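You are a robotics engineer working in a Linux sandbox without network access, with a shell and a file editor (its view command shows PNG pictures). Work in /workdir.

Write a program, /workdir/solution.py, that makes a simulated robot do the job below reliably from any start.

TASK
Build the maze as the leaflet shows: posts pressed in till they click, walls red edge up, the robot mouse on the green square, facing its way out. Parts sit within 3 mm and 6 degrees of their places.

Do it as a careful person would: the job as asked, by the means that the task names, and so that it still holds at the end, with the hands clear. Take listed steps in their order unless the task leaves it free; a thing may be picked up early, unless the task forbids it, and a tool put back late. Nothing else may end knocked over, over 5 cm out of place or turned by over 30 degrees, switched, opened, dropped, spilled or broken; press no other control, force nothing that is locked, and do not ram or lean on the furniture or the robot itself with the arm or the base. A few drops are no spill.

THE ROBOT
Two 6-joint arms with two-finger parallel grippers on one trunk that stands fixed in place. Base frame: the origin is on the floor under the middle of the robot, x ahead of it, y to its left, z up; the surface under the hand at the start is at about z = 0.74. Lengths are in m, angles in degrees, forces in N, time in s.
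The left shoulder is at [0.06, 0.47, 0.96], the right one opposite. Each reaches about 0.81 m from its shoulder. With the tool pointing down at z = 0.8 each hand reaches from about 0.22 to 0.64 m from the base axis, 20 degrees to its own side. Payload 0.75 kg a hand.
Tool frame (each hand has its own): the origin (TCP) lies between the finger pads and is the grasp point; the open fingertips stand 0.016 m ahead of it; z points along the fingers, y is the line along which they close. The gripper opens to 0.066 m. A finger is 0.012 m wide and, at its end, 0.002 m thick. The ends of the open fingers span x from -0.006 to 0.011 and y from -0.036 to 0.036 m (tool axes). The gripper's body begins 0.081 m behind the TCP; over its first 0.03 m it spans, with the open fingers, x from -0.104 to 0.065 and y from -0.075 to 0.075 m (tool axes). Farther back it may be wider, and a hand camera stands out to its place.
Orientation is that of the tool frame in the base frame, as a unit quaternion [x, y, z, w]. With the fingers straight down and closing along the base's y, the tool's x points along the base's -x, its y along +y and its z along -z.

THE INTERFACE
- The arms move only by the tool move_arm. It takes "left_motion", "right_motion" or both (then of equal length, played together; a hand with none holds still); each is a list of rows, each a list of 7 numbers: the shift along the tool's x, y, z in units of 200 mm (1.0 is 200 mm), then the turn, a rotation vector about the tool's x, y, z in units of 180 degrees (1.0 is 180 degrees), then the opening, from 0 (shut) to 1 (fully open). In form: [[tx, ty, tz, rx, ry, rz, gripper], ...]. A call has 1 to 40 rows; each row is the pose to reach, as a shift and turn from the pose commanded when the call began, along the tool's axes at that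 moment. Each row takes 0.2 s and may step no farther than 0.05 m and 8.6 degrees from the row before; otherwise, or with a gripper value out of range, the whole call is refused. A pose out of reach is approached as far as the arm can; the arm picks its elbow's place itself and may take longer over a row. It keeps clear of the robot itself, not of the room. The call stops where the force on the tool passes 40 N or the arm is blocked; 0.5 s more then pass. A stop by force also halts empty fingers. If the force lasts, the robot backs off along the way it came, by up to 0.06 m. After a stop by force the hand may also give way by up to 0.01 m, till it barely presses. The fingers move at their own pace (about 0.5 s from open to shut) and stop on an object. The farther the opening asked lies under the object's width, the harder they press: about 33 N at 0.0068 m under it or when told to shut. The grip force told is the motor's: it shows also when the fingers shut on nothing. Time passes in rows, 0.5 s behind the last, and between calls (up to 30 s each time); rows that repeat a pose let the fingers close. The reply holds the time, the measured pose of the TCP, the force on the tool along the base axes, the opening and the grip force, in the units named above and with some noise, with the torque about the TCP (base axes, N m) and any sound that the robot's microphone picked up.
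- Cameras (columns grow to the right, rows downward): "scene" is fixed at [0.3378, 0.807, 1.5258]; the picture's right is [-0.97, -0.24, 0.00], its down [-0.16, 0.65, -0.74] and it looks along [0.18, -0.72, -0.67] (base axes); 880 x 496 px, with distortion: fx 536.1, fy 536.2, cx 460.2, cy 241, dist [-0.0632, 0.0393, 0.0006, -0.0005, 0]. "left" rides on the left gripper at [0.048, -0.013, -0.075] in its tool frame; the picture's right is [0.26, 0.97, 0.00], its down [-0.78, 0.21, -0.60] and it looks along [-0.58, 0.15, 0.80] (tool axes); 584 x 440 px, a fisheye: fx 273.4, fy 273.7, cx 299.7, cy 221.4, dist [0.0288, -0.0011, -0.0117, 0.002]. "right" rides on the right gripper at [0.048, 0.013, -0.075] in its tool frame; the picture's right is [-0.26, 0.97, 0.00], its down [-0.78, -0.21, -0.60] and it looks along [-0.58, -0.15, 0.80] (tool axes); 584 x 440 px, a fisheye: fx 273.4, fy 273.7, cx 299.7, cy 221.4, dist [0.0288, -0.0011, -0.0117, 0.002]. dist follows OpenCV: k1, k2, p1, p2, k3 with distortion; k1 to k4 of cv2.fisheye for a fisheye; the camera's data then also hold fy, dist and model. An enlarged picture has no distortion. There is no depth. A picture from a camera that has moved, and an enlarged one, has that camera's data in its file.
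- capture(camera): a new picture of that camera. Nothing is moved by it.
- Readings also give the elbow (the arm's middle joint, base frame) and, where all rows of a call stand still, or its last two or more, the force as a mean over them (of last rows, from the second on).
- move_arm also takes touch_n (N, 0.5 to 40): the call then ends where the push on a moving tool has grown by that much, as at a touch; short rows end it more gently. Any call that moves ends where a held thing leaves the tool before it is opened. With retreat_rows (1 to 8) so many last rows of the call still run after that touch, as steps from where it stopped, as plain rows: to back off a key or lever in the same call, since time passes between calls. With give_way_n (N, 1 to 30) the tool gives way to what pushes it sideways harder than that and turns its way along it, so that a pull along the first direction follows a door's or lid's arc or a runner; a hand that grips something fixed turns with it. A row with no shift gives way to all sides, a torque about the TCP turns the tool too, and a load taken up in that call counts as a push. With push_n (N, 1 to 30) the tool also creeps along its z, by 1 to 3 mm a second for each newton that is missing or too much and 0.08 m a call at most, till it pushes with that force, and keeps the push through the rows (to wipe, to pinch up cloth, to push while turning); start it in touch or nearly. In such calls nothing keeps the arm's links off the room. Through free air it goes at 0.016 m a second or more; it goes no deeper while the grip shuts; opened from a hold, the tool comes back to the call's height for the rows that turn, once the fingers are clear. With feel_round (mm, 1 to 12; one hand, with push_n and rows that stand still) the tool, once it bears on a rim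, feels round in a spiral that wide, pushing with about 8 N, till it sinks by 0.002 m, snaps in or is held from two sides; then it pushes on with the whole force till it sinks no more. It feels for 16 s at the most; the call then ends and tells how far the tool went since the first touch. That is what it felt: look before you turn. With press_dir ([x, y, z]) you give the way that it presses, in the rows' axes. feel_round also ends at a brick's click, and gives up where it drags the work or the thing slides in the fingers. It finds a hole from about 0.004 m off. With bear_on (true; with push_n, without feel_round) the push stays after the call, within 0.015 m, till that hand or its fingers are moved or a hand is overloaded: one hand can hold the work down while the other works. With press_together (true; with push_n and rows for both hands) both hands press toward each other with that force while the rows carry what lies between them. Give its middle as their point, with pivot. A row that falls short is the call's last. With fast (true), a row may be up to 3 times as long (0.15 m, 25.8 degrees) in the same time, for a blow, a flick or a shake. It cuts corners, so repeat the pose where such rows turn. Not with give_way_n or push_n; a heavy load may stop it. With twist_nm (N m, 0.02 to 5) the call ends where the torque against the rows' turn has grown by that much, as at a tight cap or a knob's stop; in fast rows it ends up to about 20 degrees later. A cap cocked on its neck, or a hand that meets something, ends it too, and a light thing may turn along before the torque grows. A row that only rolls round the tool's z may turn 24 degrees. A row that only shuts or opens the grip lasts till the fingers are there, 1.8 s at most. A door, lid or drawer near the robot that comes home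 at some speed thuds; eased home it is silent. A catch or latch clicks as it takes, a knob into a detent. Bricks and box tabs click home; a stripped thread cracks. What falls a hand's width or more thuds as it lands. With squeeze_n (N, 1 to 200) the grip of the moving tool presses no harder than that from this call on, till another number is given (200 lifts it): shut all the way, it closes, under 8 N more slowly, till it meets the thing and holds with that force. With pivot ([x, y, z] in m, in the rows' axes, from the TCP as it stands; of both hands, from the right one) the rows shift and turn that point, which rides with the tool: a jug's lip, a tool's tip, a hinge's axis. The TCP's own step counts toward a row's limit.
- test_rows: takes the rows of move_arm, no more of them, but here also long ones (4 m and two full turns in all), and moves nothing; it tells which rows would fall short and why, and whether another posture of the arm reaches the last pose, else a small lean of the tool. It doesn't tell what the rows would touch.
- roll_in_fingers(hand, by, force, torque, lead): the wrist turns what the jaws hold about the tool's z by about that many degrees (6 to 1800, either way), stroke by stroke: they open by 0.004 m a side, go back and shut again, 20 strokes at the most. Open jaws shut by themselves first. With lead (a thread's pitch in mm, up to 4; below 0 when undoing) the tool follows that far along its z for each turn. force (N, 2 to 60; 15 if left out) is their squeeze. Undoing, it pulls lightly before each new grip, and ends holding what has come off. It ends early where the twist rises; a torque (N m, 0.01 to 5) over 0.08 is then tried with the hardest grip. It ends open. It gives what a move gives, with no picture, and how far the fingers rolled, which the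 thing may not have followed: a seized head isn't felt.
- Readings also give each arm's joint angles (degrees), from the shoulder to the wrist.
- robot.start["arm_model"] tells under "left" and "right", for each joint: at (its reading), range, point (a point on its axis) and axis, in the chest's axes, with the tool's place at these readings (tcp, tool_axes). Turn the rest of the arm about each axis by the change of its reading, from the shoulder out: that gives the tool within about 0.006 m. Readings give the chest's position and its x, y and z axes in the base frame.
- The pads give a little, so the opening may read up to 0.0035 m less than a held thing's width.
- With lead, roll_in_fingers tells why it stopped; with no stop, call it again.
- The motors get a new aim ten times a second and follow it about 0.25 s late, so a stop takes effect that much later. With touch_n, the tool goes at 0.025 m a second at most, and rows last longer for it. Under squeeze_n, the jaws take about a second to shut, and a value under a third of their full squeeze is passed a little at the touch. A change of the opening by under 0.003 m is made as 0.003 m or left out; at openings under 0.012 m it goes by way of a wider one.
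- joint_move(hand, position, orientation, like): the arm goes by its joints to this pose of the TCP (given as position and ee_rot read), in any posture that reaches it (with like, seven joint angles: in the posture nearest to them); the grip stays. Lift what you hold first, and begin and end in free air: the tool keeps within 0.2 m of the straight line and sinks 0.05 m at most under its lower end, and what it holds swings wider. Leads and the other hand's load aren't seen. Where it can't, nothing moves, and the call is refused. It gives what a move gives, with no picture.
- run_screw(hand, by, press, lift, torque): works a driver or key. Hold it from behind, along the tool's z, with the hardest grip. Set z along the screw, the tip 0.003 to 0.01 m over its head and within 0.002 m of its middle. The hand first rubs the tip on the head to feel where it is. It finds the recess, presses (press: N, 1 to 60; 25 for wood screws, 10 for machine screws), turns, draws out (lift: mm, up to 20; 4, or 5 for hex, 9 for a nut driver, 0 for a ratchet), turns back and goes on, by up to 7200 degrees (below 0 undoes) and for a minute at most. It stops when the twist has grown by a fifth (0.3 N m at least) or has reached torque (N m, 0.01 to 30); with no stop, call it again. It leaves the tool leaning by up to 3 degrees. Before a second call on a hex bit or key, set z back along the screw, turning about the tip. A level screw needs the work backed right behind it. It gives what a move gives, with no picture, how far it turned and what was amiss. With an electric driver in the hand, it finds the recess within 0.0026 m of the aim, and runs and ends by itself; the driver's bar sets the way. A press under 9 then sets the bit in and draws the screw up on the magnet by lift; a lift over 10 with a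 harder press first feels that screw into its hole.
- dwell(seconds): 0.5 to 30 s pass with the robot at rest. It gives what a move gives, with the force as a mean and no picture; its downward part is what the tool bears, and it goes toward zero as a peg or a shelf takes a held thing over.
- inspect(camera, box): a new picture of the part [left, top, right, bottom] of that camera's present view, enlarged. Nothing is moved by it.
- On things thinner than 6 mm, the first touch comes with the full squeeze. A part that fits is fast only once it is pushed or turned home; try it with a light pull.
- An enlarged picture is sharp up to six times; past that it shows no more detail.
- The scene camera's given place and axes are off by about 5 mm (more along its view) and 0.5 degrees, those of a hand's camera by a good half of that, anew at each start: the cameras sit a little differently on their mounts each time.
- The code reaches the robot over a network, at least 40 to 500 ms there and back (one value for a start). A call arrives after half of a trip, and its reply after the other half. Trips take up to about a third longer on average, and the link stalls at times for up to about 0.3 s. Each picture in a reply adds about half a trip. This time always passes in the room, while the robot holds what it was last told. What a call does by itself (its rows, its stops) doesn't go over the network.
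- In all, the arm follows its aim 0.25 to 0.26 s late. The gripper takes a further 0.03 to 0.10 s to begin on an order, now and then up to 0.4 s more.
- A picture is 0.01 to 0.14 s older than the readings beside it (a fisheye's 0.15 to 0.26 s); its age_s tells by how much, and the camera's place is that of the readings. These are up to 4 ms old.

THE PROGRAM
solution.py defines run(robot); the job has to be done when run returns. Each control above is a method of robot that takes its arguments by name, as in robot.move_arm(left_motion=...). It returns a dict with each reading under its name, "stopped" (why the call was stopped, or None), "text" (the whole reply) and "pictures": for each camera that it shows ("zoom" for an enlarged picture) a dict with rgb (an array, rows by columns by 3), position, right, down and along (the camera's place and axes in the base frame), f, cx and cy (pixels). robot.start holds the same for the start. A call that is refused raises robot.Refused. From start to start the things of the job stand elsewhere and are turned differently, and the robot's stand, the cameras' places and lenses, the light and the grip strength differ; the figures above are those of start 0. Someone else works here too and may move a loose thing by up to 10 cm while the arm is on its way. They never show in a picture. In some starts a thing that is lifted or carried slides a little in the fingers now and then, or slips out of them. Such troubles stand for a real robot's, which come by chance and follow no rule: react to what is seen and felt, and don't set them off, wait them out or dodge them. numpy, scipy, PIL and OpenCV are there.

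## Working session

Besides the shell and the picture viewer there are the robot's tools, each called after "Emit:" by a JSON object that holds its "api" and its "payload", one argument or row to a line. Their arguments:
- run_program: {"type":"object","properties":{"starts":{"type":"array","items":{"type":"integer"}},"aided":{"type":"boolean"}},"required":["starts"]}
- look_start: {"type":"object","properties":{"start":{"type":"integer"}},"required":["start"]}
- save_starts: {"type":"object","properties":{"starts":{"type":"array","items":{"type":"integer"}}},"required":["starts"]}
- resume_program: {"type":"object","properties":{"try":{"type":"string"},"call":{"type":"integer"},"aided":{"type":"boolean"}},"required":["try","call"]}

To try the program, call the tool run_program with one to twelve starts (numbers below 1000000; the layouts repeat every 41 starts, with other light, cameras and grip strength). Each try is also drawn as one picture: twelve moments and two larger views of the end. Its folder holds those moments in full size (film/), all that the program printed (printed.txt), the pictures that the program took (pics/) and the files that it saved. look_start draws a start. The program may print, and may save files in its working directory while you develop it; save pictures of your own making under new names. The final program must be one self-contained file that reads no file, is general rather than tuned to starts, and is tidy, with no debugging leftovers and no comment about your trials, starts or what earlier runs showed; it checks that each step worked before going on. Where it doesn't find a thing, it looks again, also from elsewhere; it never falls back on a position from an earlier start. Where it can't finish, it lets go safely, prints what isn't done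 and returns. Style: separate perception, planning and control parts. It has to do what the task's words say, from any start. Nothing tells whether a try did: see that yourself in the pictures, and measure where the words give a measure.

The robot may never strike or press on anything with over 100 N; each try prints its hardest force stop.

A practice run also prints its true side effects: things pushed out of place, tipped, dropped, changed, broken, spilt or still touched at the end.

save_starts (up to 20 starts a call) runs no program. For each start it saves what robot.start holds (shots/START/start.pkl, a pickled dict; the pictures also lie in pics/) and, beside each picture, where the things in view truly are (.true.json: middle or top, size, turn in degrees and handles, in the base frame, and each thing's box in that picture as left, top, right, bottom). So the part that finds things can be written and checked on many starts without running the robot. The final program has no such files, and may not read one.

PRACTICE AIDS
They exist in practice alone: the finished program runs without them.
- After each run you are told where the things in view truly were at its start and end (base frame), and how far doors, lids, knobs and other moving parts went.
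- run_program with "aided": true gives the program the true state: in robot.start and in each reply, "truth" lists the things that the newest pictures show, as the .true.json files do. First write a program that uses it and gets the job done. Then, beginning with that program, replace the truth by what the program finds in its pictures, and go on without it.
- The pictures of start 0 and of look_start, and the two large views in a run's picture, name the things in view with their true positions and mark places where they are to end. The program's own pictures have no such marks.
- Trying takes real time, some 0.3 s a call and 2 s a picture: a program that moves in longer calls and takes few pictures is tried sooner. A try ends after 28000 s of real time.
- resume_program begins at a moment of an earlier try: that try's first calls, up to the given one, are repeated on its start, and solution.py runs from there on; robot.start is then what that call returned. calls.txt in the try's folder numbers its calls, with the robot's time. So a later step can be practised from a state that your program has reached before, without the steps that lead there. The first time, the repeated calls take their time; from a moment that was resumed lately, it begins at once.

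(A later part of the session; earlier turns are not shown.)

```bash
cd /workdir; cat src/30_arm.py src/40_plan.py
```

```text
# ----------------------------------------------------------------------------
# Arm model: kinematics, calibrated against the board
# ----------------------------------------------------------------------------

JOINTS = [0, 1, 3, 4, 5, 6]


class Chain:
    """Kinematics of one arm in the base frame, by its motors' readings."""

    def __init__(self, model, chest):
        self.rest = np.radians(model["at"])[JOINTS]
        self.points = apply(chest, np.array(model["point"])[JOINTS])
        self.axes = unit(np.array(model["axis"])[JOINTS] @ chest[:3, :3].T)
        self.tool = chest @ pose(model["tcp"], orthonormal(model["tool_axes"]))
        self.low, self.high = np.radians(model["range"])[JOINTS].T

    def forward(self, q):
        """The tool's pose and its Jacobian."""
        T, axes, points = np.eye(4), [], []
        for axis, point, angle in zip(self.axes, self.points, q - self.rest):
            axes.append(T[:3, :3] @ axis)
            points.append(apply(T, point))
            R = rot(axis * angle)
            T = T @ pose(point - R @ point, R)
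        T = T @ self.tool
        return T, np.vstack([np.cross(axes, T[:3, 3] - points).T, np.transpose(axes)])

    def inverse(self, poses):
        """Joint angles for an array of tool poses, elbow up; NaN where out of reach."""
        shoulder, elbow, wrist = self.points[[1, 2, 4]]
        upper, fore = np.linalg.norm(elbow - shoulder), np.linalg.norm(wrist - elbow)
        reach = poses[:, :3, 3] - np.linalg.norm(self.tool[:3, 3] - wrist) * poses[:, :3, 2] - shoulder
        length = np.linalg.norm(reach, axis=1)
        slope = np.arccos(reach[:, 2] / length)
        with np.errstate(invalid="ignore"):
            lift = slope - np.arccos((length ** 2 + upper ** 2 - fore ** 2) / (2 * length * upper))
            pitch = slope + np.arccos((length ** 2 + fore ** 2 - upper ** 2) / (2 * length * fore))
        swing = np.arctan2(reach[:, 1], reach[:, 0])
        lift -= self.rest[2] - np.arccos(unit(elbow - shoulder) @ unit(wrist - elbow))
        R = Rotation.from_euler("ZY", np.nan_to_num(np.c_[swing, pitch])).as_matrix().transpose(0, 2, 1) @ poses[:, :3, :3]
        hand = np.sign(self.axes[0, 2])
        return np.c_[hand * swing, lift, pitch - lift, hand * np.arctan2(R[:, 1, 2], R[:, 0, 2]),
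                     np.arccos(np.clip(R[:, 2, 2], -1, 1)), hand * np.arctan2(R[:, 2, 1], -R[:, 2, 0])]

    def angles(self, T, near, precision):
        """Joint angles from a pose reading and the coarser joint readings."""
        q, weight = near.copy(), 1 / np.r_[[0.12 * MM] * 3, [precision] * 3]
        for _ in range(2):
            F, J = self.forward(q)
            A = np.vstack([J * weight[:, None], np.eye(6) / (0.1 * DEG)])
            q += np.linalg.lstsq(A, np.r_[gap6(T, F) * weight, (near - q) / (0.1 * DEG)], rcond=None)[0]
        return q


class Calibration:
    """Where the tool and its camera truly are in the board frame.

    The unknowns are the joints' offsets, the camera's seat on the hand and
    the base's place in the board frame.
    """

    DOUBT = np.r_[np.array([1, 1, 1, 4, 4, 4]) * DEG, [4 * MM] * 3, [0.4 * DEG] * 3,
                  [50 * MM] * 3, 0.3 * DEG, 0.3 * DEG, 10 * DEG]
    PLAY = np.array([0.08, 0.04, 0.06, 0.1, 0.1, 0.1]) * DEG

    def __init__(self, chain, mount):
        self.chain, self.told_mount = chain, mount
        self.sightings = []
        self.restart(np.eye(4))

    def restart(self, base):
        self.first_base, self.values = base, np.zeros(18)
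        self.sightings.clear()
        self._unpack()

    def _unpack(self):
        self.offsets = self.values[:6]
        self.mount = self.told_mount @ exp6(self.values[6:12])
        self.base = exp6(self.values[12:]) @ self.first_base
        self.local = np.zeros(6)

    def forward(self, q):
        T, J = self.chain.forward(q + self.offsets + self.local)
        return self.base @ T, np.kron(np.eye(2), self.base[:3, :3]) @ J

    def tool(self, q):
        return self.forward(q)[0]

    def inverse(self, poses):
        q = self.chain.inverse(inv(self.base) @ poses) - self.offsets - self.local
        return wrap(q)

    def camera(self, q):
        return self.tool(q) @ self.mount

    def _camera_equations(self, q, fit):
        tool, J = self.forward(q)
        camera = tool @ self.mount
        lever = np.eye(6)
        lever[:3, 3:] = np.cross(np.eye(3), camera[:3, 3] - tool[:3, 3]).T
        about_origin = np.eye(6)
        about_origin[:3, 3:] = np.cross(np.eye(3), camera[:3, 3]).T
        joints = lever @ J
        noise = 4 * np.linalg.inv(fit.information + 1e-3 * np.eye(6)) + (joints * self.PLAY ** 2) @ joints.T
        slopes = np.hstack([joints, np.kron(np.eye(2), camera[:3, :3]), about_origin])
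        return gap6(fit.pose, camera), slopes, np.linalg.inv(noise)

    def add(self, q, fit):
        """Take in a sighting of the board and solve for the unknowns anew."""
        self.sightings.append((q, fit))
        for _ in range(4 if len(self.sightings) < 10 else 1):
            self._unpack()
            A, b = np.diag(1 / self.DOUBT ** 2), -self.values / self.DOUBT ** 2
            for sighting in self.sightings:
                gap, slopes, weight = self._camera_equations(*sighting)
                weight = weight / (1 + gap @ weight @ gap / 60) if len(self.sightings) > 4 else weight
                A, b = A + slopes.T @ weight @ slopes, b + slopes.T @ weight @ gap
            self.values = self.values + np.linalg.solve(A, b)
        self._unpack()
        gap, slopes, weight = self._camera_equations(q, fit)
        self.local = self.PLAY ** 2 * (slopes[:, :6].T @ weight @ gap)

    def solve(self, goal, q, low, high, lever=0.05):
        """Joint angles within bounds that come nearest to the goal, and the gap left."""
        weight = np.r_[1, 1, 1, [lever] * 3]
        q = np.clip(q, low, high)
        for _ in range(40):
            T, J = self.forward(q)
            gap = gap6(goal, T)
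            J, free = J * weight[:, None], np.ones(6, bool)
            for _ in range(2):
                A = J * free
                step = np.linalg.solve(A.T @ A + 2e-6 * np.eye(6), A.T @ (gap * weight))
                free &= ~(((q <= low) & (step < 0)) | ((q >= high) & (step > 0)))
            if np.abs(step).max() < 1e-5:
                break
            q = np.clip(q + step * min(1, 0.4 / np.abs(step).max()), low, high)
        return q, gap


# ----------------------------------------------------------------------------
# Planning
# ----------------------------------------------------------------------------

RELAY_COST, HANDOVER_COST = 5.0, 9.0
GAP = 7 * MM
HOVER = 40 * MM


class Shape:
    """The room that a hand takes up, in its tool frame."""

    def __init__(self, side):
        tip, root = box((-2.5, 9), (0, 2.5), (16, 17)), box((-33, 35), (6.5, 28), (-58, -57))
        finger = np.where(np.arange(8)[:, None] % 2, tip.corners, root.corners)
        blocks = [(finger * [1, s, 1], s, (7, 2, 15)) for s in (1, -1)]
        blocks += [(slab(profile, ys), 0, counts) for profile, ys, counts in (
            ([(-22, -104), (-22, -72), (22, -104), (22, -72)], (-75, 75), (3, 9, 2)),
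            ([(42, -82), (55, -69), (54, -94), (66, -81)], (-13 * side - 11, -13 * side + 11), (3, 3, 3)),
            ([(-111, -114), (-99, -91), (-50, -146), (-36, -122)], (-24, 24), (6, 4, 3)),
            ([(-35, -230), (-35, -104), (35, -230), (35, -104)], (-40, 40), (3, 3, 5)))]
        skins = [skin(corners, counts) for corners, _, counts in blocks]
        self.blocks = [(Solid(corners), s) for corners, s, _ in blocks]
        self.points = np.vstack(skins)
        self.sides = np.concatenate([np.full(len(points), block[1]) for points, block in zip(skins, blocks)])
        self.margins = np.clip(0.05 * (PINCH[2] - self.points[:, 2]), 0, 6 * MM)

    def solids(self, tool, opening):
        return [solid.at(tool @ pose(side * opening / 2 * EY)) for solid, side in self.blocks]

    def clearance(self, tools, openings, solids, limit=16 * MM):
        """For each pose of the tool, how far the hand keeps from the solids."""
        spread = np.multiply.outer(np.broadcast_to(openings, len(tools)) / 2, self.sides)
        points = self.points @ tools[:, :3, :3].transpose(0, 2, 1) + tools[:, None, :3, 3]
        points += spread[..., None] * tools[:, None, :3, 1]
        gaps = distances(points.reshape(-1, 3), solids, limit).reshape(len(tools), len(self.points))
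        return (gaps - self.margins).min(1)


class Place:
    """Where a part may be put.

    The part meets its seat when it is still entry above T.  Each stop is a
    pose, seen from T, in which it may be let go, with the cost of doing so.
    """

    def __init__(self, T, entry=0.0, stops=()):
        self.pose, self.entry = T, entry
        self.stops = stops or [(np.eye(4), 0.0)]


def tilted(height, tilt, pivot):
    """A part raised by some millimetres and tilted by some degrees about a point on its axis."""
    return pose((height + pivot) * MM * EZ, rot(np.array(tilt) * DEG)) @ pose(-pivot * MM * EZ)


def hole(point, kind):
    """A peg slides in by itself once it is in the hole, a round one even if it leans."""
    stops = [(pose(1.5 * MM * EZ), 0.0), (pose(4 * MM * EZ), 1.5)]
    if kind is BEACON:
        stops += [(tilted(5.5, angle * EY, -7), 2 + (angle / 5) ** 2) for angle in (-10, -7, -4, 0, 4, 7, 10)]
    return Place(pose(point), kind.peg, stops)


def slots(T):
    """A wall slides home by itself, so it may be let go early, even a little tilted."""
    stops = [(pose(height * MM * EZ), height / 30) for height in (0, 10, 20, 28)]
    stops += [(tilted(31, angle * EX, 6), 1.5 + (angle / 6) ** 2) for angle in (-12, -10, -7, -4, 4, 7, 10, 12)]
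    return Place(T, HEIGHT, stops)


class Options:
    """The cheapest way found so far to use each of a number of grasps."""

    def __init__(self, count):
        self.costs = np.full(count, np.inf)
        self.tools, self.parts = np.zeros((count, 4, 4)), np.zeros((count, 4, 4))
        self.openings = np.zeros(count)

    def consider(self, hand, solids, T, tools, openings, costs):
        """Weigh these poses of the tool, for a part at T."""
        index = np.flatnonzero(costs < self.costs)
        costs = costs[index] + effort(hand, tools[index], pose(HOVER * EZ) @ tools[index])
        index, costs = index[costs < self.costs[index]], costs[costs < self.costs[index]]
        costs = costs + crowding(hand.shape.clearance(tools[index], openings[index], solids))
        index, costs = index[costs < self.costs[index]], costs[costs < self.costs[index]]
        self.costs[index], self.parts[index] = costs, T
        self.tools[index], self.openings[index] = tools[index], openings[index]


def strain(hand, q):
    """How bad a posture is: near the end of a joint's range, or with a straight wrist."""
    lift, elbow, roll, bend, spin = np.degrees(q[..., 1:]).T
    fine = ((q > hand.low) & (q < hand.high)).all(-1) & (lift < 68.3) & (bend > 18) & (elbow < 150)
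    cost = ((np.maximum(lift - 50, 0) / 10) ** 2 + (np.maximum(40 - bend, 0) / 12) ** 2
            + (np.maximum(bend - 105, 0) / 10) ** 2 + (roll / 140) ** 4 + (spin / 150) ** 4)
    return np.where(fine, cost, np.inf)


def effort(hand, tools, approaches):
    """The strain of going from each approach to its pose of the tool."""
    if not len(tools):
        return np.zeros(0)
    q, before = hand.model.inverse(tools), hand.model.inverse(approaches)
    smooth = (np.abs(q - before) < 35 * DEG).all(1)
    return np.where(smooth, np.maximum(strain(hand, q), strain(hand, before)), np.inf)


def crowding(gaps):
    return np.where(gaps > 1.5 * MM, (np.maximum(6 * MM - gaps, 0) / (2.5 * MM)) ** 2, np.inf)


def sight(tools):
    """A hand's camera sees a thing and its seat best when the hand leans forward a little."""
    lean = np.degrees(np.arctan2(-tools[:, 2, 0], -tools[:, 2, 2]))
    return (np.maximum(15 - lean, 0) / 25) ** 2 + (np.maximum(lean - 35, 0) / 25) ** 2


def ways_to_take(hand, kind, T, solids, free):
    """How the hand can pick up a part at T.

    A part that stands free turns into the grip, so the hand may come askew.
    """
    options = Options(len(kind.grasps))
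    solids = solids + placed(T, kind.solids)
    skews = [(0, 0)] + [(axis, sign * size) for size in (10, 20, 30, 38) for sign in (1, -1) for axis in (0, 1)] * free
    for (axis, angle), twin in itertools.product(skews, kind.twins):
        tools = T @ twin @ kind.grasps
        pinches = tools[:, :3, 3] + tools[:, :3, :3] @ PINCH
        about = unit(np.cross(tools[:, :3, 1], EZ)) if axis else np.tile(EZ, (len(tools), 1))
        tools[:, :3, :3] = Rotation.from_rotvec(about * angle * DEG).as_matrix() @ tools[:, :3, :3]
        tools[:, :3, 3] = pinches - tools[:, :3, :3] @ PINCH
        openings = kind.widths + 2 * GAP + 36 * MM * abs(np.sin(angle * DEG))
        costs = np.where(tools[:, 2, 2] < -0.3, kind.risks + 0.5 * sight(tools) + (angle / 11) ** 2, np.inf)
        options.consider(hand, solids, T @ twin, tools, openings, costs)
    return options


def ways_to_put(hand, kind, place, solids, grasps, widths):
    """How the hand can put the part down, for each of the grasps."""
    options = Options(len(grasps))
    for (stop, cost), twin in itertools.product(place.stops, kind.twins):
        T = place.pose @ twin @ stop
        tools = T @ grasps
        costs = np.where(tools[:, 2, 2] < -0.3, cost + sight(tools), np.inf)
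        options.consider(hand, solids, T, tools, widths + 10 * MM, costs)
    return options


class Route:
    """The ways to get a part of some kind to its goal.

    No hand reaches both sides of the table, and few grasps suit both ends of
    a way, so the part may be set down at a relay or handed over in the air.
    """

    def __init__(self, hands, kind, goal, relays, meetings, solids):
        self.hands, self.kind, self.solids, self.meetings = hands, kind, solids, meetings
        self.places = [goal] + relays
        puts = {hand: np.array([ways_to_put(hand, kind, place, solids, kind.grasps, kind.widths).costs
                                for place in self.places]) for hand in hands}
        takes = {hand: np.array([ways_to_take(hand, kind, place.pose, solids, False).costs for place in relays])
                 for hand in hands if relays}
        self.onward = np.r_[0, [np.inf] * len(relays)]
        for _ in range(3):
            self.values = {hand: (puts[hand] + self.onward[:, None]).min(0) for hand in hands}
            if relays:
                self.onward[1:] = RELAY_COST + np.min([takes[hand] + self.values[hand] for hand in hands], axis=(0, 2))

    def pick(self, choices):
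        """The best of the choices, each a hand and its options, and the grasp's number."""
        ranks = [(options.costs + self.values[hand], n) for n, (hand, options) in enumerate(choices)]
        costs, n = min(ranks, key=lambda rank: rank[0].min())
        if np.isfinite(costs.min()):
            return n, costs.argmin()
        trials = sorted((cost, n, k) for n, (_, options) in enumerate(choices)
                        for k, cost in enumerate(options.costs) if np.isfinite(cost))
        for depth, count in ((1, 400), (2, 12)):
            ranks = [(cost + self.handover(choices[n][0], self.kind.grasps[k], self.kind.widths[k], depth)[0], n, k)
                     for cost, n, k in trials[::max(1, len(trials) // count)]]
            if ranks and np.isfinite(min(ranks)[0]):
                return min(ranks)[1:]
        raise Trouble(f"no hand can take the {self.kind.name} to its place")

    def put(self, hand, grasp, width):
        """The best place for a part that is held: cost, place, the part's pose and the opening."""
        ways = [ways_to_put(hand, self.kind, place, self.solids, grasp[None], np.array([width])) for place in self.places]
        costs = np.array([way.costs[0] for way in ways]) + self.onward
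        n = costs.argmin()
        return costs[n], self.places[n], ways[n].parts[0], ways[n].openings[0]

    def handover(self, giver, grasp, width, depth):
        """The best handover: cost, the part's pose, the taker's grasp and its width."""
        kind, taker = self.kind, giver.other
        grasps = (kind.twins[:, None] @ kind.grasps).reshape(-1, 4, 4)
        widths = np.tile(kind.widths, len(kind.twins))
        costs = np.tile(kind.risks + (self.values[taker] if depth == 1 else 0), len(kind.twins))
        facing = grasps[:, :3, 2] @ grasp[:3, 2]
        index = np.flatnonzero(np.isfinite(costs) & (facing < 0.45))
        held = giver.shape.solids(grasp, width + 2 * GAP)
        costs = costs[index] + crowding(taker.shape.clearance(grasps[index], widths[index] + 2 * GAP, held))
        costs += crowding(taker.shape.clearance(grasps[index], widths[index] + 2 * GAP, kind.solids) + 2 * MM)
        back = pose(-HOVER * EZ)
        poses = self.meetings @ pose(-kind.middle)
        giving = effort(giver, poses @ grasp, poses @ grasp @ back)
        poses, giving = poses[np.isfinite(giving)], giving[np.isfinite(giving)]
        best = (np.inf, None, None, None)
        order = costs.argsort()[:np.isfinite(costs).sum()]
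        for n in order[:12] if depth == 1 else order[::max(1, len(order) // 25)]:
            new, cost = grasps[index[n]], costs[n] + HANDOVER_COST
            if cost >= best[0]:
                break
            if depth > 1:
                cost += self.handover(taker, new, widths[index[n]], depth - 1)[0]
            totals = cost + giving + effort(taker, poses @ new, poses @ new @ back)
            near = totals.argsort()[:min(30, (totals < best[0]).sum())]
            for hand, tools in ((giver, poses[near] @ grasp), (taker, poses[near] @ new)):
                totals[near] += crowding(hand.shape.clearance(tools, FULL_OPENING, self.solids, 40 * MM) - 25 * MM)
            if len(near) and totals[near].min() < best[0]:
                best = (totals[near].min(), poses[near[totals[near].argmin()]], new, widths[index[n]])
        return best


def meeting_poses(points):
    turns = Rotation.random(700, random_state=1).as_matrix()
    return np.array([pose(point, turn) for point in points for turn in turns])


def way_to_press(hands, point, solids):
    """The hand, and its pose with the shut fingertips on the point."""
    tools = np.array([tool_pose((0, 0, 0), heading * DEG, lean * DEG)
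                      for heading in range(-90, 91, 15) for lean in range(10, 61, 5)])
    tools[:, :3, 3] = point - tools[:, :3, :3] @ FINGERTIP
    costs = np.array([effort(hand, tools, pose(HOVER * EZ) @ tools) + sight(tools)
                      + crowding(hand.shape.clearance(pose(5 * MM * EZ) @ tools, 0.0, solids)) for hand in hands])
    n, k = np.unravel_index(costs.argmin(), costs.shape)
    if not np.isfinite(costs[n, k]):
        raise Trouble("no hand can press there")
    return hands[n], tools[k]


def way_to_see(hand, point, distance, solids, heading=None):
    """A posture in which the hand's camera looks down on the point, past the fingers."""
    headings = np.arange(-180, 180, 15) * DEG
    tools = np.array([tool_pose((0, 0, 0), angle, lean * DEG) for angle in headings for lean in range(-10, 51, 10)])
    rays = tools[:, :3, :3] @ rot(-12 * DEG * EY)[:, 2]
    tools[:, :3, 3] = point - distance * rays - tools[:, :3, :3] @ hand.model.mount[:3, 3]
    q = hand.model.inverse(tools)
    costs = strain(hand, q) + 8 * (1 + rays[:, 2]) + 0.3 * np.abs(q - hand.q).sum(1)
    if heading is not None:
        costs += 6 * (1 - unit(rays[:, :2]) @ [np.cos(heading), np.sin(heading)]) + 10 * np.maximum(-0.9 - rays[:, 2], 0)
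    costs = np.nan_to_num(costs, nan=np.inf, posinf=np.inf) + crowding(hand.shape.clearance(tools, FULL_OPENING, solids, 30 * MM) - 15 * MM)
    return q[costs.argmin()] if np.isfinite(costs.min()) else None


def way_there(hand, goal, solids, load):
    """Joint positions that lead to the goal with the hand and its load clear of everything."""
    def lifted(q, height):
        above = hand.model.inverse(raised(hand.model.tool(q), height)[None])[0]
        return np.r_[above[:3], q[3:]] if np.isfinite(above).all() else q - [0, height / 0.6, 0, 0, 0, 0]

    best = (-np.inf, None)
    for via, height in itertools.product(([], [hand.home]), np.array([0, 30, 60, 100, 160]) * MM):
        corners = [hand.q, lifted(hand.q, height)] + via + [lifted(goal, height), goal]
        pace = np.array([1.5, 1.5, 2, 4, 4, 6]) * DEG
        path = np.vstack([np.linspace(a, b, 2 + int(np.abs((b - a) / pace).max())) for a, b in zip(corners, corners[1:])])
        tools = np.array([hand.model.tool(q) for q in path])
        gaps = hand.shape.clearance(tools, hand.opening, solids, 30 * MM)
        if load is not None:
            points = load @ tools[:, :3, :3].transpose(0, 2, 1) + tools[:, None, :3, 3]
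            gaps = np.minimum(gaps, distances(points.reshape(-1, 3), solids, 30 * MM).reshape(len(path), -1).min(1))
        covered = np.r_[0, np.cumsum(np.linalg.norm(np.diff(tools[:, :3, 3], axis=0), axis=1))]
        needed = np.minimum(gaps[0] + 0.2 * covered, gaps[-1] + 0.2 * (covered[-1] - covered)) - 2 * MM
        spare = (gaps - np.minimum(needed, 20 * MM)).min()
        if spare > best[0]:
            best = (spare, corners[1:] if height or via else [goal])
        if spare >= 0:
            break
    if best[0] < -8 * MM:
        raise Trouble(f"the {hand.name} hand has no free way")
    return best[1]
```

```bash
cd /workdir; cat src/50_control.py
```

```text
# ----------------------------------------------------------------------------
# Control
# ----------------------------------------------------------------------------

FULL_OPENING = 66 * MM
ONWARD = np.array([0, 1, -1.5, 0, 0.5, 0]) * DEG
SLANT = 0.15
CUBE = np.array(list(itertools.product(np.linspace(-1, 1, 17), repeat=3)))


class Friction:
    """A joint moves only once its aim leads it by its sag plus or minus its drag.

    Both grow with the weight's lever.  Each turn of the tool leaves the motors'
    aims a little off; that offset is learnt anew from the moves that follow.
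    """

    SAG = np.array([0, 2.4, 1.85, 2.5, 1.2, 0]) * DEG
    DRAG = np.array([0.26, 0, 0.42, 0.2, 0.18, 0.2]) * DEG
    LOAD_DRAG = np.array([0, 1.35, 0, 0, 0, 0]) * DEG
    STIFFNESS = np.array([1.4, 4.4, 4.0, 0.4, 1.5, 0.3]) / DEG

    def __init__(self, chain):
        self.chain, self.offset = chain, np.zeros(6)

    def band(self, q, fine=True):
        """Sag and drag in a posture."""
        levers = self.chain.forward(q)[1][2]
        return self.SAG * levers + fine * self.offset, self.DRAG + self.LOAD_DRAG * np.abs(levers)

    def follow(self, q, aims, fine=True):
        sag, drag = self.band(q, fine)
        return np.clip(q, aims - sag - drag, aims - sag + drag)

    def learn(self, before, aims, after, turned):
        q = before
        for aim in aims:
            q = self.follow(q, aim, not turned)
        if turned:
            self.offset = (q - after) * [0, 1, 1, 1, 1, 1]
            return
        sag, drag = self.band(after)
        lead, step = aims[-1] - after - sag, after - before
        edge = np.where(np.abs(step) > 0.4 * drag, np.sign(step) * drag, np.clip(lead, -drag, drag))
        self.offset[1:] += 0.6 * (lead - edge)[1:]


class Hand:
    """One arm with its gripper and camera, steered joint by joint."""

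    def __init__(self, robot, name):
        start = robot.start
        self.robot, self.name = robot, name
        self.side = 1 if name == "left" else -1
        chest = pose(start["chest position"], orthonormal(start["chest axes"]))
        self.chain = Chain(start["arm_model"][name], chest)
        self.low = self.chain.low + np.array([5, 5, 20, 8, 113, 8]) * DEG
        self.high = self.chain.high - np.array([5, 1, 10, 8, 6, 8]) * DEG
        self.read(start)
        picture = start["pictures"][name]
        self.lens, self.picture_size = Lens(picture), np.array(picture["rgb"].shape[1::-1])
        self.model = Calibration(self.chain, inv(self.told) @ View(picture).told)
        self.friction, self.shape = Friction(self.chain), Shape(self.side)
        self.home = np.array([10, -5, 105, 0, 70, 0]) * DEG
        self.other, self.clicked = None, False
        self.opening = FULL_OPENING
        self.aim = self.q.copy()

    def read(self, reply):
        def value(key):
            return reply[f"{self.name}_{key}"]

        self.reply = reply
        self.told = pose(value("position"), Rotation.from_quat(value("ee_rot")).as_matrix())
        self.q = self.chain.angles(self.told, np.radians(value("joint angles"))[JOINTS], 0.06 * DEG)
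        self.width = value("grip_width")
        self.force = np.array(reply.get(f"{self.name}_mean force", value("force")))

    @property
    def tool(self):
        return self.model.tool(self.q)

    def stance(self, position, heading, lean):
        """A pose of the left hand, in metres and degrees, or its mirror image for the right."""
        return tool_pose(np.array(position) * [1, self.side, 1], self.side * heading * DEG, lean * DEG)

    def solve(self, goal, near=None):
        return self.model.solve(goal, self.q if near is None else near, self.low, self.high)

    def jump(self, T):
        """Go to a pose in the base frame; this also fixes what the arm is told."""
        self.read(self.robot.joint_move(hand=self.name, position=T[:3, 3].tolist(),
                                        orientation=Rotation.from_matrix(T[:3, :3]).as_quat().tolist()))
        self.aim = self.q.copy()
        for _ in range(4):
            F, J = self.chain.forward(self.aim)
            self.aim += np.linalg.solve(J, gap6(T, F))

    def play(self, aims, pace=0.04, rest=0, free=True):
        """Lead the joints through the aims, in rows of at most pace metres."""
        steps, q = [], self.aim
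        for aim in aims:
            aim = np.clip(aim, self.low - 6 * DEG, self.high + 0.9 * DEG)
            count = 1
            while True:
                path = np.linspace(q, aim, count + 1)
                poses = [self.chain.forward(p)[0] for p in path]
                gaps = np.array([gap6(a, b) for a, b in zip(poses, poses[1:])])
                excess = max(np.linalg.norm(gaps[:, :3], axis=1).max() / pace,
                             np.linalg.norm(gaps[:, 3:], axis=1).max() / min(8.3 * DEG, pace / 0.2))
                if excess <= 1:
                    break
                count = max(count + 1, int(count * excess))
            steps += list(path[1:])
            q = aim
        steps += steps[-1:] * rest
        for first in range(0, len(steps), 40):
            batch, before = steps[first:first + 40], self.q
            command = self.chain.forward(self.aim)[0]
            rows = [np.r_[log6(inv(command) @ self.chain.forward(aim)[0]) / np.repeat([0.2, np.pi], 3),
                          self.opening / FULL_OPENING].tolist() for aim in batch]
            reply = self.robot.move_arm(**{f"{self.name}_motion": rows})
            self.read(reply)
            self.aim = batch[-1]
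            keep('move', (self.name, before, self.q, np.array(batch), np.array(self.friction.band(self.q)), self.force, free, self.friction.offset.copy(), rows[-1], self.width))  # dbg
            self.clicked |= "snap" in str(reply.get("heard"))
            if reply["stopped"] or "out of reach" in reply["text"]:
                self.jump(raised(self.told, 15 * MM))
                raise Trouble(f"the {self.name} arm was held up: {reply['stopped'] or 'out of reach'}")
            if free:
                self.friction.learn(before, batch, self.q, np.abs(np.array(rows)[:, 3:6]).max() > 3e-4)

    def travel(self, path, pace=0.04, rest=0):
        """Go through joint positions without looking at the result."""
        aims, q = [], self.q
        for goal in path:
            sag, drag = self.friction.band(goal, False)
            aims.append(goal + sag + drag * np.tanh((goal - q) / (0.3 * DEG)))
            q = goal
        self.play(aims, pace, rest)

    def shifted(self, step):
        """The aims after the first three joints' step, with the tool's turn kept."""
        command, aim = self.chain.forward(self.aim)[0], self.aim + np.r_[step, 0, 0, 0]
        for _ in range(3):
            F, J = self.chain.forward(aim)
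            aim[3:] += np.linalg.solve(J[3:, 3:], gap6(command, F)[3:])
        return aim

    def bearings(self, point):
        """Axes at a point: away from the shoulder, sideways and up."""
        out = unit((point - apply(self.model.base, self.chain.points[1])) * [1, 1, 0])
        return np.array([out, np.cross(EZ, out), EZ])

    def steer(self, point, goal, onward=False, free=True):
        """Shift the command, without turning it, so that a point on the tool comes to the goal.

        Onward, shoulder and elbow keep to the way that takes the hand out and
        down: they have no slack to take up, so the point goes straight.
        """
        T, J = self.model.forward(self.q)
        here = apply(T, point)
        effect = J[:3] + np.cross(J[3:].T, here - T[:3, 3]).T
        K = self.chain.forward(self.aim)[1]
        linked = np.vstack([np.eye(3), -np.linalg.solve(K[3:, 3:], K[3:, :3])])
        sag, drag = self.friction.band(self.q)
        weights = self.bearings(here).T * [0.6, 1, 0.5]
        best, span = np.zeros(3), 2.5 * DEG + 6 * np.linalg.norm(goal - here)
        for _ in range(4):
            trials = best + span * CUBE
            aims = self.aim + trials @ linked.T
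            ends = self.friction.follow(self.q, aims)
            misses = (here + (ends - self.q) @ effect.T - goal) @ weights
            slack = 0.5 * onward * (drag - np.sign(ONWARD) * (aims - ends - sag))[:, 1:3]
            best = trials[(np.hstack([misses, slack, 0.03 * trials]) ** 2).sum(1).argmin()]
            span /= 4
        self.play([self.shifted(best)], rest=int(np.abs(best).max() > 1.5 * DEG), free=free)

    def grip(self, opening):
        self.opening = opening
        self.play([self.aim], rest=1, free=False)

    def miss(self, point, goal):
        """Where a point on the tool is, seen from the goal: outward, sideways and up."""
        return self.bearings(goal) @ (apply(self.tool, point) - goal)

    def settle(self, point, goal, tolerance, tries=6):
        """Steer until a point on the tool is near enough to the goal."""
        for _ in range(tries):
            trace('   miss', self.miss(point, goal) / MM)  # dbg
            if np.linalg.norm(self.miss(point, goal)) < tolerance:
                return
            self.steer(point, goal)

    def descend(self, point, goal, tolerance):
        """Bring a point on the tool down to the goal, slanting onward all the way."""
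        axes = self.bearings(goal)
        out, _, height = self.miss(point, goal)
        trace('   from', self.miss(point, goal) / MM)  # dbg
        if out > 0.5 * MM:
            height = max(height, 12 * MM)
            self.steer(point, goal + [-3 * MM - SLANT * height, 0, height + 3 * MM] @ axes)
            trace('   back', self.miss(point, goal) / MM)  # dbg
        while height > 0:
            height = max(0.5 * height - 1.5 * MM, 0)
            self.steer(point, goal + [-SLANT * height, 0, height] @ axes, True)
            trace('   down', height / MM, self.miss(point, goal) / MM)  # dbg
        for _ in range(3):
            out, side, height = self.miss(point, goal)
            if abs(side) < tolerance and out > -1.5 * MM and height < 1.5 * MM:
                break
            self.steer(point, goal + [max(out, 0), 0, min(height, 0)] @ axes, True)
            trace('   fix', self.miss(point, goal) / MM)  # dbg

    def feel_in(self, point, mouth):
        """Drag a point outward over the mouth of a hole, bearing lightly, till it drops in."""
        axes = self.bearings(mouth)
        target, before = np.array([-2 * MM, 0]), self.miss(point, mouth)[2]
        for _ in range(12):
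            self.steer(point, mouth + np.r_[target, min(before, 0) - 2.5 * MM] @ axes, True, free=False)
            miss = self.miss(point, mouth)
            trace('   feel', target / MM, miss / MM, axes @ self.force)  # dbg
            if miss[2] < -2.8 * MM:
                return True
            sinking = miss[2] < min(before, 0) - 0.5 * MM
            target = miss[:2] if sinking else np.array([max(target[0], miss[0] - 0.5 * MM) + 1 * MM, 0])
            before = miss[2]
            if target[0] > 3.5 * MM:
                break
        return False

    def sink(self, point, level, stride):
        """Lower a guided point straight down to a level.  Returns how far above it that ends."""
        stalls, here = 0, apply(self.tool, point)
        while here[2] > level + 0.7 * MM and stalls < 3:
            before = here[2]
            self.steer(point, np.r_[here[:2], max(here[2] - stride, level) - stalls * 3 * MM], True, free=False)
            here = apply(self.tool, point)
            stalls += here[2] > before - 0.7 * MM
            trace('   sink', (here - [0, 0, level]) / MM, self.force)  # dbg
            if here[2] < level + 2 * MM and stalls:
                break
        return here[2] - level

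    def draw(self, point, heights):
        """Lift a guided point straight up, in steps."""
        start = apply(self.tool, point)
        for height in heights:
            self.steer(point, start + height * EZ, free=False)
            trace('   draw', self.miss(point, start) / MM, self.force)  # dbg

    def glide(self, goal, pace=0.02, rest=0):
        """Move the tool to the goal along a straight line."""
        start, q, path = self.tool, self.q, []
        gap = gap6(goal, start)
        count = 1 + int(max(np.linalg.norm(gap[:3]) / 0.02, np.linalg.norm(gap[3:]) / 0.1))
        for share in np.arange(1, count + 1) / count:
            q = self.solve(nudged(start, share * gap), q)[0]
            path.append(q)
        self.travel(path, pace, rest)

    def push(self, point, force, q):
        """Lead the joints beyond q by as much as makes the point press with the force."""
        T, J = self.model.forward(q)
        effect = J[:3] + np.cross(J[3:].T, T[:3, :3] @ point).T
        lead, (sag, drag) = effect.T @ force / Friction.STIFFNESS, self.friction.band(q)
        self.play([q + sag + lead + drag * np.tanh(3 * lead / drag)], 0.01, 1, False)

    def picture(self, point=None, half=150):
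        """A picture from this hand's camera, enlarged around the point if one is given."""
        if point is None:
            view = View(self.robot.capture(camera=self.name)["pictures"][self.name])
        else:
            centre = self.lens.project(apply(inv(self.model.camera(self.q)), point)[None])[0]
            centre = np.clip(centre, half, self.picture_size - half)
            window = [int(v) for v in np.r_[centre - half, centre + half]]
            view = View(self.robot.inspect(camera=self.name, box=window)["pictures"]["zoom"])
        self.q = self.chain.angles(view.told @ inv(self.model.told_mount), self.q, 0.03 * DEG)
        view.pose = self.model.camera(self.q)
        view.blinds = self.shape.solids(inv(self.model.mount), self.width)[:2]
        return view
```

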